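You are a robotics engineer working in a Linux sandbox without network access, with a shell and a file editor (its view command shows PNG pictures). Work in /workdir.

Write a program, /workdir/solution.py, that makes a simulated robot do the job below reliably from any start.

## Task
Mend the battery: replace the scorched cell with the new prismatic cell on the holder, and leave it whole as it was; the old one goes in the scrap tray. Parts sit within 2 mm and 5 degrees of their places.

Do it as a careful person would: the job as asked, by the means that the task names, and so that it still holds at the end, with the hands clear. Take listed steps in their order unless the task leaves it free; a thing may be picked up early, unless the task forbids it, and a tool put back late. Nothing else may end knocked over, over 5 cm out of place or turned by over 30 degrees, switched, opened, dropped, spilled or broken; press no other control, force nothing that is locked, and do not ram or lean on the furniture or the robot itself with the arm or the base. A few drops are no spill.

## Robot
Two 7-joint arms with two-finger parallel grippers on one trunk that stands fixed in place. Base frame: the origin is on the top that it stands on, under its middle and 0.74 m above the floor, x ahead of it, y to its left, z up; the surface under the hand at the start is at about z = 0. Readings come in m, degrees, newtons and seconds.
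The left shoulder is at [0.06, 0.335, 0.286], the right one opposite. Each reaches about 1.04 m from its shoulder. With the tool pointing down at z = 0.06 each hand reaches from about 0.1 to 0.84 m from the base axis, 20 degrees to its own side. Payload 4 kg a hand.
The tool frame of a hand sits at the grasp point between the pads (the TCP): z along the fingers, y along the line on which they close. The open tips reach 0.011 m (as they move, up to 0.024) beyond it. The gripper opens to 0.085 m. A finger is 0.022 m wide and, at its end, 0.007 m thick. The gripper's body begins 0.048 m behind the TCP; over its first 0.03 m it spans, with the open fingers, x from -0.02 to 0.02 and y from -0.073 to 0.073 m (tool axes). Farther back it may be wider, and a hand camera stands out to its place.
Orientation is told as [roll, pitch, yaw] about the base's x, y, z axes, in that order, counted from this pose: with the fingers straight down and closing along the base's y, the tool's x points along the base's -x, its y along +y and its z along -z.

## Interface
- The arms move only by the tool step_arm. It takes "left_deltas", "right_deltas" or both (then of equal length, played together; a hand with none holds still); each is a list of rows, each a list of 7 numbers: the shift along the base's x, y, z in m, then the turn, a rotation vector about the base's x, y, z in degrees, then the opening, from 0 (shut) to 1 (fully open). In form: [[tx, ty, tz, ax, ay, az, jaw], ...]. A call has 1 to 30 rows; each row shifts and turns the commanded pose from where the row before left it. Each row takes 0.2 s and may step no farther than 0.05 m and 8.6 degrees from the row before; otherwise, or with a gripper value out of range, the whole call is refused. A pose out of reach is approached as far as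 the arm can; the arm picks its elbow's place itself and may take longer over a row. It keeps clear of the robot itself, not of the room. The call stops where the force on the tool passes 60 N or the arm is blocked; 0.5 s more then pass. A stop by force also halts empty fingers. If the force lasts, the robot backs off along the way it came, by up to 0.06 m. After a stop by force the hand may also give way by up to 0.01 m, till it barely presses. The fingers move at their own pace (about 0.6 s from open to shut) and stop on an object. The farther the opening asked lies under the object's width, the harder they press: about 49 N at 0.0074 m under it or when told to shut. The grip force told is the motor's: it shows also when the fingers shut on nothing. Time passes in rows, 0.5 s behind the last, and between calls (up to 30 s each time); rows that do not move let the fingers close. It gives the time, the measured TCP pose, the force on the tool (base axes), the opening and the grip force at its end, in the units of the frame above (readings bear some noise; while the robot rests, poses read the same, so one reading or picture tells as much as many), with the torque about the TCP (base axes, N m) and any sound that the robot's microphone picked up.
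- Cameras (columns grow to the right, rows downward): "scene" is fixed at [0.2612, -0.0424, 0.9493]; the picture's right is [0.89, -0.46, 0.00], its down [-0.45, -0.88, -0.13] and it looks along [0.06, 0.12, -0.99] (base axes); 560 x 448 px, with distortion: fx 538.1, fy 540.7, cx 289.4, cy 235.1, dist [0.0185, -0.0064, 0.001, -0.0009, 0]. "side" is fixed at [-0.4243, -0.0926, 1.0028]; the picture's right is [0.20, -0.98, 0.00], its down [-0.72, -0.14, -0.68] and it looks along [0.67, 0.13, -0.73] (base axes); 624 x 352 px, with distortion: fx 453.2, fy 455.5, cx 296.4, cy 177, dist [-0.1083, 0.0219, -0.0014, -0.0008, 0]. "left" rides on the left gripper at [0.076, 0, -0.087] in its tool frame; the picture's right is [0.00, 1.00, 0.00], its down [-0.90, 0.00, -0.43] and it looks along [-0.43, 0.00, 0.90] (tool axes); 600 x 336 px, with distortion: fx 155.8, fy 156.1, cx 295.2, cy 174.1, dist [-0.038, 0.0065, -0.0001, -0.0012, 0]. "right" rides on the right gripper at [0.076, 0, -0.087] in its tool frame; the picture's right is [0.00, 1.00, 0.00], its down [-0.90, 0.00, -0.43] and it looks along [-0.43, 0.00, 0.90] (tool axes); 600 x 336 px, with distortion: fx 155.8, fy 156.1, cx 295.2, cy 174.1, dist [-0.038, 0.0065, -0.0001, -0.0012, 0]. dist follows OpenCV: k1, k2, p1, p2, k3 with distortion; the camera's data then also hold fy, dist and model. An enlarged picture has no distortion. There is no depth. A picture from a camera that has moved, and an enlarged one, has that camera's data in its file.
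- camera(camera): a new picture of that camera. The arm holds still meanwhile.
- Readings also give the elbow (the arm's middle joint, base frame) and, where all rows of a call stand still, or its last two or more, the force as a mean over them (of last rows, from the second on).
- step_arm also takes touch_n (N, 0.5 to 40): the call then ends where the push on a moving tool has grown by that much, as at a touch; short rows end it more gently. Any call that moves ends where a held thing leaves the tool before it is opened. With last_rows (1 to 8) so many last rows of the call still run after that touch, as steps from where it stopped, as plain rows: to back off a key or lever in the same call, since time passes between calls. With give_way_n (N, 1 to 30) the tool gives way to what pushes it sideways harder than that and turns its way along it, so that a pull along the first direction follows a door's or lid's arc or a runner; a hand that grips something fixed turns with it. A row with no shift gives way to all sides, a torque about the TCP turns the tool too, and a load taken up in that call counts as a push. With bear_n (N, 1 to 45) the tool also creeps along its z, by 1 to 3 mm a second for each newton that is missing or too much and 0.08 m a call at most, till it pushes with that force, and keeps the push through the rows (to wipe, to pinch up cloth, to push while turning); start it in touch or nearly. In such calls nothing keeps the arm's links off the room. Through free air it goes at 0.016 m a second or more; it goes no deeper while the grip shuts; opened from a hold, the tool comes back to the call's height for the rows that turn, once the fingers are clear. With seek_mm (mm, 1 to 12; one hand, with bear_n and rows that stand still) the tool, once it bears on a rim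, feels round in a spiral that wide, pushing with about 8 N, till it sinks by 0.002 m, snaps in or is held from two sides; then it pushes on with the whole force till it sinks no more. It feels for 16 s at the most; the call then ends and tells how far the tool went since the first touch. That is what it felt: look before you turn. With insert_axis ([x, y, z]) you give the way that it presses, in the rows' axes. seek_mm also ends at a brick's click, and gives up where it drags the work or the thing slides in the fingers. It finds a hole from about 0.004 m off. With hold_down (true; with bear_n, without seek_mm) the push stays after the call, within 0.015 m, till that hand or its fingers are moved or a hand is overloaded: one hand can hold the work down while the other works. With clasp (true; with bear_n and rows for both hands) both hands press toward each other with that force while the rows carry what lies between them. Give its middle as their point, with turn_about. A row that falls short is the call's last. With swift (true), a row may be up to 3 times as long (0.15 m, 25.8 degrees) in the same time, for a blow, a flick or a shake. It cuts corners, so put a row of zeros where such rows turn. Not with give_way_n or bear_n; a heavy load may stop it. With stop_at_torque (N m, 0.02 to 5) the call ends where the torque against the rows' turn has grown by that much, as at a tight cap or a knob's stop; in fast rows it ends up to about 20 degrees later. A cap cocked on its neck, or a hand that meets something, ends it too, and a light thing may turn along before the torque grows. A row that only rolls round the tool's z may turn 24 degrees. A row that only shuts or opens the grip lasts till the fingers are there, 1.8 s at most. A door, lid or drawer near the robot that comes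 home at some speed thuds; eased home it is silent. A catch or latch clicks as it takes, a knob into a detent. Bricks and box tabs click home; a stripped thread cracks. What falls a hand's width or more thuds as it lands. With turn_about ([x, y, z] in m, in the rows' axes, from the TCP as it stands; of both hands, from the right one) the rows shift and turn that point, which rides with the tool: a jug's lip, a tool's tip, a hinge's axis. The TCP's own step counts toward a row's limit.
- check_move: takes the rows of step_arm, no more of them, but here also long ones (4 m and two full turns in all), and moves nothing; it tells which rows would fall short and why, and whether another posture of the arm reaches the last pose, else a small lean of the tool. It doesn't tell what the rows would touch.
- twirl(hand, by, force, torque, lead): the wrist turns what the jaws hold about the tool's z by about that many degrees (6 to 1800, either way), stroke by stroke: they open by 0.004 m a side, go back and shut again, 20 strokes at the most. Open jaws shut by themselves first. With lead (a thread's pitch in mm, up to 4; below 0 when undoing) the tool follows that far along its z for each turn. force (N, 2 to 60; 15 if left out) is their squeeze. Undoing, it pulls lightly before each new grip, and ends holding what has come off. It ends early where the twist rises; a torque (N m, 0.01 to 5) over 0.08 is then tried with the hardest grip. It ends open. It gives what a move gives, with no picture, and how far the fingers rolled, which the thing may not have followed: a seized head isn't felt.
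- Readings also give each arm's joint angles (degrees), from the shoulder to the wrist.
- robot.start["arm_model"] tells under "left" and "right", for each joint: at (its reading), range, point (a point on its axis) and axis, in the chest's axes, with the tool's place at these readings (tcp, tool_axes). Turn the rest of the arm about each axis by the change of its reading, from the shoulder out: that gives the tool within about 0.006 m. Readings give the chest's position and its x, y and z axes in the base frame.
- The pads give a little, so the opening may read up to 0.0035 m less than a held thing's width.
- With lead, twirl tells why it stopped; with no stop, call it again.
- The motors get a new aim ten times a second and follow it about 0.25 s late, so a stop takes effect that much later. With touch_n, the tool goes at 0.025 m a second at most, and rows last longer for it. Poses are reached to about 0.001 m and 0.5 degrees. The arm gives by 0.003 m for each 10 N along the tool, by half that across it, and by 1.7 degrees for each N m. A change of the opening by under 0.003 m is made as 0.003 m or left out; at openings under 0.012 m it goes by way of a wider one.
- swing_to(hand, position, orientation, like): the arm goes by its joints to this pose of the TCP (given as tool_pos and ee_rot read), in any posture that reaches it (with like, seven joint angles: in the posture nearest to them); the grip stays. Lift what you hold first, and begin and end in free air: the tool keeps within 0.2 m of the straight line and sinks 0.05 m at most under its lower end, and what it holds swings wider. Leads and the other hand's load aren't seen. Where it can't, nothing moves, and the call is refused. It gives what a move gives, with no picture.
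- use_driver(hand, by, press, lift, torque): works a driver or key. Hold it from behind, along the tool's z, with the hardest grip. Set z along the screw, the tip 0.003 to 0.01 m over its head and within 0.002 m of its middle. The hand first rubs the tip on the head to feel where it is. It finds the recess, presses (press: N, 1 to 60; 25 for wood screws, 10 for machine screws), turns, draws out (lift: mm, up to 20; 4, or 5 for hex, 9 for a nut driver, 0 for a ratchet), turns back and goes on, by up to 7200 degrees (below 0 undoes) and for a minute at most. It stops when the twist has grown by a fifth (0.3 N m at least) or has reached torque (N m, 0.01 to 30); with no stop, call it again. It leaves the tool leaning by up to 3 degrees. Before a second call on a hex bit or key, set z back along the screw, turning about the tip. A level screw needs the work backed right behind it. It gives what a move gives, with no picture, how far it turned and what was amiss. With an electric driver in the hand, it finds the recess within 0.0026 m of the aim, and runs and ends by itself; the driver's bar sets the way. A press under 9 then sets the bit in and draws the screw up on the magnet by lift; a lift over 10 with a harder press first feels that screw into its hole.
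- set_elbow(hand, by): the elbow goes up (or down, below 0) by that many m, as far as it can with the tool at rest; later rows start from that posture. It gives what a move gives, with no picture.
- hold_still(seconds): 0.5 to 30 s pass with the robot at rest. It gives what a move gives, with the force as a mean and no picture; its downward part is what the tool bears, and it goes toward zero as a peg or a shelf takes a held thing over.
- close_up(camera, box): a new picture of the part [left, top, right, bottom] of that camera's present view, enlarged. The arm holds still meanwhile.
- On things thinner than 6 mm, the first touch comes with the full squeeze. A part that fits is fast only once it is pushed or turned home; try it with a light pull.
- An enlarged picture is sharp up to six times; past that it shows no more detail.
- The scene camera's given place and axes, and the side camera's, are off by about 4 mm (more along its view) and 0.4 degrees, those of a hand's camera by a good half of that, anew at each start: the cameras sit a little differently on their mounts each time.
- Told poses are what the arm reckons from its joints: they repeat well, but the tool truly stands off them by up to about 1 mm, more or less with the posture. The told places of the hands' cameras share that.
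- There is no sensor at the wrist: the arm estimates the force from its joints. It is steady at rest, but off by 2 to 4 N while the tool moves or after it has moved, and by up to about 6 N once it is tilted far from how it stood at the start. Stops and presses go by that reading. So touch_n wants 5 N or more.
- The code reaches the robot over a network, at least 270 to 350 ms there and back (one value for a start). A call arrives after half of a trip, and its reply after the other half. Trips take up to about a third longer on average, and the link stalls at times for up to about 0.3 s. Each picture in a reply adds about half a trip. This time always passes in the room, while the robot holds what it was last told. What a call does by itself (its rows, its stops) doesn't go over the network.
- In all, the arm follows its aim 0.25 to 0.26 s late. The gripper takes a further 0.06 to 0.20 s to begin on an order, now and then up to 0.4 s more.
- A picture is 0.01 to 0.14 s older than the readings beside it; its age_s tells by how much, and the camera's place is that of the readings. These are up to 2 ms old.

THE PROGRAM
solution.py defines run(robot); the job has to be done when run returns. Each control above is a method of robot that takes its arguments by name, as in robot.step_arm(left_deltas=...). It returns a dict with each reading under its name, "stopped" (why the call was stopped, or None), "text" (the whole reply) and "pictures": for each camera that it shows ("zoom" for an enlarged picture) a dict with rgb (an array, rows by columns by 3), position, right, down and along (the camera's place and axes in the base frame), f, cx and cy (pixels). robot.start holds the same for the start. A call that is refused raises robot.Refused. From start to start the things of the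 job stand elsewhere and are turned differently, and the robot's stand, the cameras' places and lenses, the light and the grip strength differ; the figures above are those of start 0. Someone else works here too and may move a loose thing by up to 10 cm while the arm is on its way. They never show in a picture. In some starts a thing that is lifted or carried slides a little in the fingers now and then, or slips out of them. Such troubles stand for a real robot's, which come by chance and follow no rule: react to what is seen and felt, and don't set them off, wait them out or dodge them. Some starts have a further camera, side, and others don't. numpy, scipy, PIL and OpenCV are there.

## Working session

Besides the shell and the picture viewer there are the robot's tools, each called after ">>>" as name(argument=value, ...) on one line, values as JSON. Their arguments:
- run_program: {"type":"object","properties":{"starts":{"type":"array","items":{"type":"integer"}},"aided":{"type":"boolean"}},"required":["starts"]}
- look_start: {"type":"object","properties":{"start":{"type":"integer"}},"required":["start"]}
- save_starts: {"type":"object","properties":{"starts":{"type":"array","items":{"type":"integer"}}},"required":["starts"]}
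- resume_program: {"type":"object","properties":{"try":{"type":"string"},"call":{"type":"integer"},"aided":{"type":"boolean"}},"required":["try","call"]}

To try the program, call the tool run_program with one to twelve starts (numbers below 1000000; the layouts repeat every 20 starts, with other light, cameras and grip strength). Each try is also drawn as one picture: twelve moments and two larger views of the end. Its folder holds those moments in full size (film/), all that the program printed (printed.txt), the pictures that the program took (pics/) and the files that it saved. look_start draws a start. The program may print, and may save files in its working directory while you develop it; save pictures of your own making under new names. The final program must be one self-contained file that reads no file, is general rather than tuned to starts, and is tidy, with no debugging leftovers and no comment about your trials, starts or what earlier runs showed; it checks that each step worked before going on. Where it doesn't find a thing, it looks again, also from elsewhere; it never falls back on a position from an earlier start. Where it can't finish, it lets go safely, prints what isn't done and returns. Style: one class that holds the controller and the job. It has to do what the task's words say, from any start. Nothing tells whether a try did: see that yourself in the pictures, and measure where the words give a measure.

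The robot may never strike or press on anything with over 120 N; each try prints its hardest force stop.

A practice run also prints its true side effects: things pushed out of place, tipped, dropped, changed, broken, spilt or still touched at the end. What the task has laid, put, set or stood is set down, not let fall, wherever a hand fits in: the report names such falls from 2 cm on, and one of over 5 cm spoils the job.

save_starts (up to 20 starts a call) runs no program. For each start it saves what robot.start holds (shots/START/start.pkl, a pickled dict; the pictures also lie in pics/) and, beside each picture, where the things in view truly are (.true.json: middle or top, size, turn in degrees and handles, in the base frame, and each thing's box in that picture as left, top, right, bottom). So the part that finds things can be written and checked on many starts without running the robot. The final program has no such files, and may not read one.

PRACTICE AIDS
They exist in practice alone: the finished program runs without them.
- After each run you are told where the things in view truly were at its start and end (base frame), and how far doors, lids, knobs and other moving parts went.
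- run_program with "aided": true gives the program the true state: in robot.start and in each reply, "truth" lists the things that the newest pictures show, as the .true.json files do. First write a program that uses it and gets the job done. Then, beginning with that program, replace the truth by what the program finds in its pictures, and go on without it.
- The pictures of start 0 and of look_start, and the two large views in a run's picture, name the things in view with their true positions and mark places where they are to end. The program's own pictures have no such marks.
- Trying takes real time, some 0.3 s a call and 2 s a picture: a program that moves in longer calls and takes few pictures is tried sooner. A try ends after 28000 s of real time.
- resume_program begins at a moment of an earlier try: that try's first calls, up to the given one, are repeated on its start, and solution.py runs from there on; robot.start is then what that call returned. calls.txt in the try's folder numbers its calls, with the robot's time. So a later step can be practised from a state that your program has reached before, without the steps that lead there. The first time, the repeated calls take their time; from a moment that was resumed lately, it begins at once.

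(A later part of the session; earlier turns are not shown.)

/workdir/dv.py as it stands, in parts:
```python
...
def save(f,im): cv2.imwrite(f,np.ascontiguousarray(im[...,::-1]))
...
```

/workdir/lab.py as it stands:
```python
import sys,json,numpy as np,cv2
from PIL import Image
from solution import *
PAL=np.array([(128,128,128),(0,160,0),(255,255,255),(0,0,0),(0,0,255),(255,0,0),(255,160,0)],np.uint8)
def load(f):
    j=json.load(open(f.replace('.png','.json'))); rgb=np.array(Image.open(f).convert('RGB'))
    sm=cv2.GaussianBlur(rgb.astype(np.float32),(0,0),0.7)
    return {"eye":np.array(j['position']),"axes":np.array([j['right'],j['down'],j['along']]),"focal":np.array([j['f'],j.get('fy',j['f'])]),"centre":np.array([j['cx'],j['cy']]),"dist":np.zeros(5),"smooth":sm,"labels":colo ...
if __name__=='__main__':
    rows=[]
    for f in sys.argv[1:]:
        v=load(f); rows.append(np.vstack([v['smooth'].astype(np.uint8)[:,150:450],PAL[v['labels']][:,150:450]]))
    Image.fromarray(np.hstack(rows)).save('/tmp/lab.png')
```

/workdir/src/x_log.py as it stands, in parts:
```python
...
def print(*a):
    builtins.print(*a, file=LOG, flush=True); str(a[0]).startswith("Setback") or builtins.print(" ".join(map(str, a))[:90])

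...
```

>>> run_program(starts=[105,106,107,108,109,110,111])

```text
start 105: the program ran to its end; ended at 902 s after 448 calls; force stops 0; side effects: none; picture: runs/043_start105/film.png
truly, at the start (base frame, m): battery case middle [0.112, -0.076, 0.031], turned -69.0 degrees; prismatic cell middle [0.198, -0.042, 0.044], turned 9.0 degrees; battery case lid middle [0.112, -0.076, 0.087], turned -69.0 degrees; scrap tray top [0.193, 0.109, 0.004], turned 22.0 degrees; leaflet middle [0.458, 0.128, 0.133], turned -73.0 degrees; seal bin middle [0.51, -0.53, 0.025], turned -90.0 degrees
truly, at the end (base frame, m): battery case middle [0.133, -0.1, 0.031], turned -47.0 degrees; prismatic cell middle [0.104, -0.069, 0.048], turned -47.0 degrees; contact bridge middle [0.133, -0.1, 0.095], turned -47.0 degrees; battery case lid middle [0.133, -0.1, 0.087], turned 133.0 degrees; scorched cell middle [0.192, 0.111, 0.048], turned 20.0 degrees; scrap tray top [0.193, 0.109, 0.004], turned 22.0 degrees; leaflet middle [0.458, 0.128, 0.133], turned -73.0 degrees; holder middle [0.18, -0.22, 0.011], turned -90.0 degrees; scrap tray middle [0.193, 0.109, 0.015], turned 22.0 degrees; seal bin middle [0.51, -0.53, 0.025], turned -90.0 degrees; tag bin middle [0.51, 0.53, 0.025], turned -90.0 degrees
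Setback: there was no room to hold the case
Setback: the lid slipped out of the left hand
Setback: the lid slipped out of the left hand
The battery is mended.

start 106: the program ran to its end; ended at 545 s after 282 calls; force stops 0; side effects: none; picture: runs/043_start106/film.png
truly, at the start (base frame, m): battery case middle [0.352, -0.082, 0.031], turned -7.0 degrees; prismatic cell middle [0.464, -0.177, 0.044], turned 70.0 degrees; battery case lid middle [0.352, -0.082, 0.087], turned -7.0 degrees; scrap tray top [0.198, 0.085, 0.004], turned -45.0 degrees; leaflet middle [0.587, 0.018, 0.133], turned -48.0 degrees; holder middle [0.53, -0.276, 0.011], turned -45.0 degrees; scrap tray middle [0.198, 0.085, 0.015], turned -45.0 degrees
truly, at the end (base frame, m): battery case middle [0.355, -0.082, 0.031], turned -8.0 degrees; prismatic cell middle [0.369, -0.084, 0.048], turned -8.0 degrees; battery case lid middle [0.355, -0.082, 0.087], turned -8.0 degrees; scorched cell middle [0.201, 0.086, 0.048], turned -1.0 degrees; scrap tray top [0.198, 0.085, 0.004], turned -45.0 degrees; holder middle [0.53, -0.276, 0.011], turned -45.0 degrees
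The battery is mended.

start 107: the program ran to its end; ended at 497 s after 276 calls; force stops 0; side effects: none; picture: runs/043_start107/film.png
truly, at the start (base frame, m): battery case middle [0.395, -0.094, 0.031], turned -3.0 degrees; prismatic cell middle [0.696, 0.105, 0.044], turned -17.0 degrees; battery case lid middle [0.395, -0.094, 0.087], turned -3.0 degrees; scrap tray top [0.382, 0.09, 0.004], turned 168.0 degrees; scrap tray middle [0.382, 0.09, 0.015], turned 168.0 degrees; leaflet middle [0.49, 0.311, 0.133], turned -9.0 degrees; holder middle [0.62, 0.03, 0.011], turned 0.0 degrees
truly, at the end (base frame, m): battery case middle [0.399, -0.095, 0.031], turned -3.0 degrees; prismatic cell middle [0.413, -0.095, 0.048], turned -3.0 degrees; battery case lid middle [0.399, -0.095, 0.087], turned -3.0 degrees; scorched cell middle [0.383, 0.091, 0.048], turned 170.0 degrees; scrap tray top [0.382, 0.09, 0.004], turned 168.0 degrees; leaflet middle [0.49, 0.311, 0.133], turned -9.0 degrees; scrap tray middle [0.382, 0.09, 0.015], turned 168.0 degrees
The battery is mended.

start 108: the program ran to its end; ended at 716 s after 370 calls; force stops 0; side effects: none; picture: runs/043_start108/film.png
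truly, at the start (base frame, m): battery case middle [0.328, -0.199, 0.031], turned -101.0 degrees; prismatic cell middle [0.141, -0.175, 0.044], turned -45.0 degrees; battery case lid middle [0.328, -0.199, 0.087], turned -101.0 degrees; scrap tray top [0.3, 0.12, 0.004], turned -90.0 degrees; leaflet middle [0.505, -0.279, 0.133], turned -88.0 degrees; scrap tray middle [0.3, 0.12, 0.015], turned -90.0 degrees; seal bin middle [0.61, -0.68, 0.025], turned -90.0 degrees; holder middle [0.28, -0.37, 0.011], turned -90.0 degrees
truly, at the end (base frame, m): battery case middle [0.329, -0.202, 0.031], turned -101.0 degrees; prismatic cell middle [0.337, -0.161, 0.048], turned -101.0 degrees; prismatic cell middle [0.332, -0.188, 0.048], turned 79.0 degrees; prismatic cell middle [0.326, -0.215, 0.048], turned -101.0 degrees; prismatic cell middle [0.321, -0.243, 0.048], turned 79.0 degrees; contact bridge middle [0.329, -0.202, 0.095], turned -101.0 degrees; battery case lid middle [0.329, -0.202, 0.087], turned -101.0 degrees; scorched cell middle [0.301, 0.121, 0.048], turned -90.0 degrees; scrap tray top [0.3, 0.12, 0.004], turned -90.0 degrees; holder middle [0.28, -0.37, 0.011], turned -90.0 degrees; leaflet middle [0.505, -0.279, 0.133], turned -88.0 degrees; scrap tray middle [0.3, 0.12, 0.015], turned -90.0 degrees; tag bin middle [0.61, 0.38, 0.025], turned -90.0 degrees
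Setback: the new cell slipped out of the left hand
Setback: the new cell slipped out of the right hand
Setback: the bridge has been moved
The battery is mended.

start 109: the program ran to its end; ended at 669 s after 323 calls; force stops 0; side effects: none; picture: runs/043_start109/film.png
truly, at the start (base frame, m): battery case middle [0.229, -0.061, 0.031], turned -97.0 degrees; prismatic cell middle [0.232, -0.213, 0.044], turned -37.0 degrees; battery case lid middle [0.229, -0.061, 0.087], turned -97.0 degrees; scrap tray top [0.3, 0.12, 0.004], turned -90.0 degrees; leaflet middle [0.53, -0.248, 0.133], turned -89.0 degrees; scrap tray middle [0.3, 0.12, 0.015], turned -90.0 degrees; holder middle [0.28, -0.37, 0.011], turned -90.0 degrees; tag bin middle [0.61, 0.38, 0.025], turned -90.0 degrees
truly, at the end (base frame, m): battery case middle [0.229, -0.064, 0.031], turned -119.0 degrees; prismatic cell middle [0.223, -0.076, 0.048], turned -119.0 degrees; battery case lid middle [0.229, -0.064, 0.087], turned -119.0 degrees; scorched cell middle [0.301, 0.12, 0.048], turned 135.0 degrees; scrap tray top [0.3, 0.12, 0.004], turned -90.0 degrees; holder middle [0.28, -0.37, 0.011], turned -90.0 degrees; leaflet middle [0.53, -0.248, 0.133], turned -89.0 degrees; scrap tray middle [0.3, 0.12, 0.015], turned -90.0 degrees; tag bin middle [0.61, 0.38, 0.025], turned -90.0 degrees
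Setback: there was no room to hold the case
The battery is mended.

start 110: the program ran to its end; ended at 526 s after 291 calls; force stops 0; side effects: none; picture: runs/043_start110/film.png
truly, at the start (base frame, m): battery case middle [0.365, -0.1, 0.031], turned 24.0 degrees; prismatic cell middle [0.637, 0.092, 0.044], turned -158.0 degrees; battery case lid middle [0.365, -0.1, 0.087], turned 24.0 degrees; scrap tray top [0.337, 0.088, 0.004], turned -16.0 degrees; leaflet middle [0.404, 0.333, 0.133], turned -14.0 degrees; scrap tray middle [0.337, 0.088, 0.015], turned -16.0 degrees; holder middle [0.588, 0.05, 0.011], turned 1.0 degrees
truly, at the end (base frame, m): battery case middle [0.364, -0.101, 0.031], turned 24.0 degrees; prismatic cell middle [0.326, -0.118, 0.048], turned 24.0 degrees; prismatic cell middle [0.351, -0.107, 0.048], turned -157.0 degrees; prismatic cell middle [0.377, -0.095, 0.048], turned 24.0 degrees; prismatic cell middle [0.403, -0.084, 0.048], turned -156.0 degrees; contact bridge middle [0.364, -0.101, 0.095], turned 24.0 degrees; battery case lid middle [0.364, -0.101, 0.087], turned 24.0 degrees; scorched cell middle [0.338, 0.09, 0.048], turned 164.0 degrees; scrap tray top [0.337, 0.088, 0.004], turned -16.0 degrees; leaflet middle [0.404, 0.333, 0.133], turned -14.0 degrees; scrap tray middle [0.337, 0.088, 0.015], turned -16.0 degrees; holder middle [0.588, 0.05, 0.011], turned 1.0 degrees
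Setback: the lid is not where it was
The battery is mended.

start 111: the program ran to its end; ended at 540 s after 301 calls; force stops 0; side effects: none; picture: runs/043_start111/film.png
truly, at the start (base frame, m): battery case middle [0.426, -0.108, 0.031], turned 22.0 degrees; prismatic cell middle [0.388, -0.235, 0.044], turned -72.0 degrees; battery case lid middle [0.426, -0.108, 0.087], turned 22.0 degrees; scrap tray top [0.198, 0.085, 0.004], turned -45.0 degrees; leaflet middle [0.572, 0.041, 0.133], turned -38.0 degrees; holder middle [0.53, -0.276, 0.011], turned -45.0 degrees; scrap tray middle [0.198, 0.085, 0.015], turned -45.0 degrees
truly, at the end (base frame, m): battery case middle [0.429, -0.107, 0.031], turned 22.0 degrees; prismatic cell middle [0.441, -0.102, 0.048], turned 22.0 degrees; battery case lid middle [0.429, -0.107, 0.087], turned 22.0 degrees; scorched cell middle [0.198, 0.09, 0.048], turned -1.0 degrees; scrap tray top [0.198, 0.085, 0.004], turned -45.0 degrees; holder middle [0.53, -0.276, 0.011], turned -45.0 degrees
The battery is mended.
```

```bash
cd /workdir && python3 dirchk.py 043; python3 - <<'EOF'
from PIL import Image,ImageDraw
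import glob
z=sorted(glob.glob('/workdir/runs/043_start105/pics/*_zoom.png'))[-30:]
out=Image.new('RGB',(1600,180*6))
for k,f in enumerate(z):
    im=Image.open(f).convert('RGB'); im.thumbnail((320,180)); ImageDraw.Draw(im).text((3,3),f.split('/')[-1],fill=(255,255,0)); out.paste(im,(320*(k%5),180*(k//5)))
out.save('/tmp/z105.png')
EOF
```

```text
043 105:+22 106:-1 107:+0 108:+0 109:-22 110:-0 111:+0
```

View /tmp/z105.png

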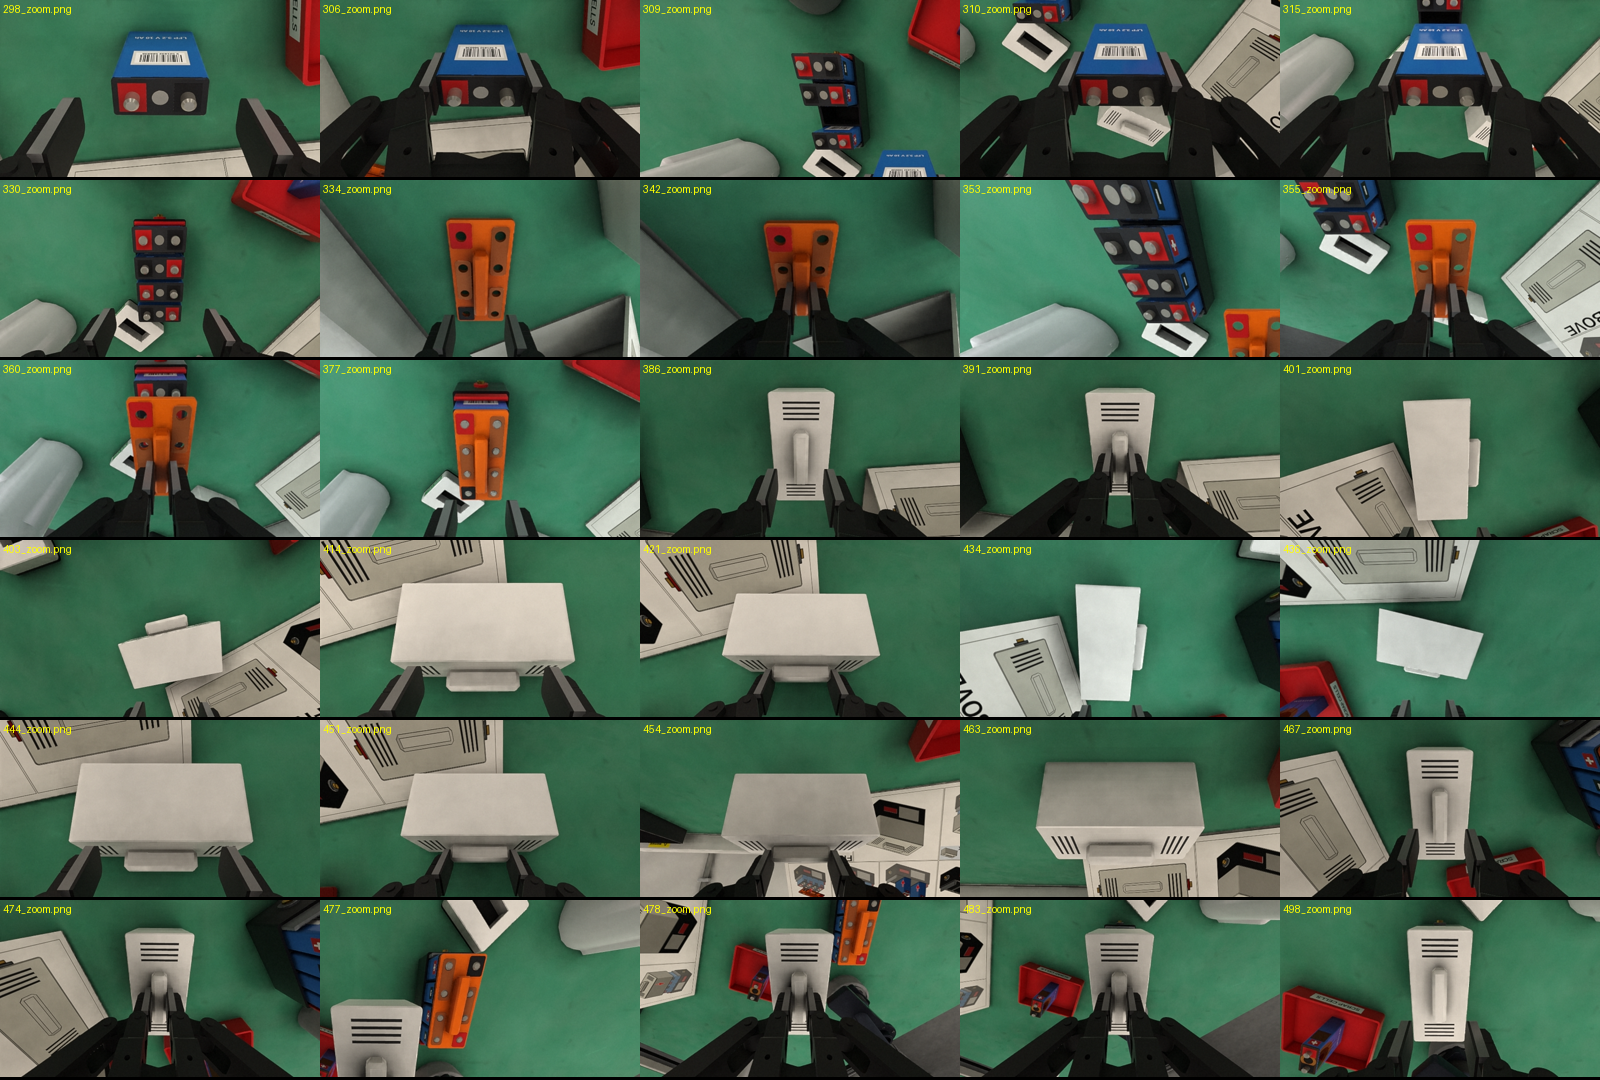

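```bash
cd /workdir && cmp solution.py old/solution_v042.py && echo "same as tried version" && python3 -c "
import ast
src=open('solution.py').read()
t=ast.parse(src)
print('lines',src.count('\n'))
print('classes',[n.name for n in t.body if isinstance(n,ast.ClassDef)])
print('functions',[n.name for n in t.body if isinstance(n,ast.FunctionDef)])
print('imports',[ast.unparse(n) for n in t.body if isinstance(n,(ast.Import,ast.ImportFrom))])
" && grep -nE "\bopen\(|truth|pickle|imwrite|imread|np\.load|np\.save|\.json" solution.py; echo "grep rc $?"
```

```text
same as tried version
lines 2085
classes ['Setback', 'BatteryMender']
functions ['pose', 'inverse', 'carry', 'shifted', 'raised', 'yaw_of', 'tilt_of', 'turn_between', 'is_level', 'apart', 'nearer_way_round', 'backed', 'line_through', 'grid', 'box_corners', 'box_distance', 'box_hides', 'beads', 'block', 'joined', 'cell_model', 'stood', 'rests', 'ways_up', 'tips_back', 'settled', 'tip_reach', 'hand_balls', 'fingertips', 'arm_model', 'forward', 'solve', 'follow', 'some_postures', 'arm_balls', 'ball_gaps', 'load_balls', 'colour_labels', 'project', 'labels_at', 'outline_in', 'explained', 'agreements', 'match_scores', 'is_bare', 'sinking', 'free_rating', 'best_apart', 'ranked', 'search', 'search_freely', 'look_alikes', 'red_votes', 'right_way_round', 'handle_showing', 'polish', 'tumble', 'find_edges', 'fit_edges', 'least_found', 'fit_in_hand', 'eye_error', 'carve', 'distance_within', 'bench_of', 'top_grips', 'handle_end_grips', 'side_grips', 'scooping_grips', 'cheapest', 'run']
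imports ['import collections', 'import itertools', 'import cv2', 'import numpy as np', 'from scipy import ndimage', 'from scipy.sparse.csgraph import dijkstra', 'from scipy.spatial.distance import cdist', 'from scipy.spatial.transform import Rotation']
grep rc 1
```

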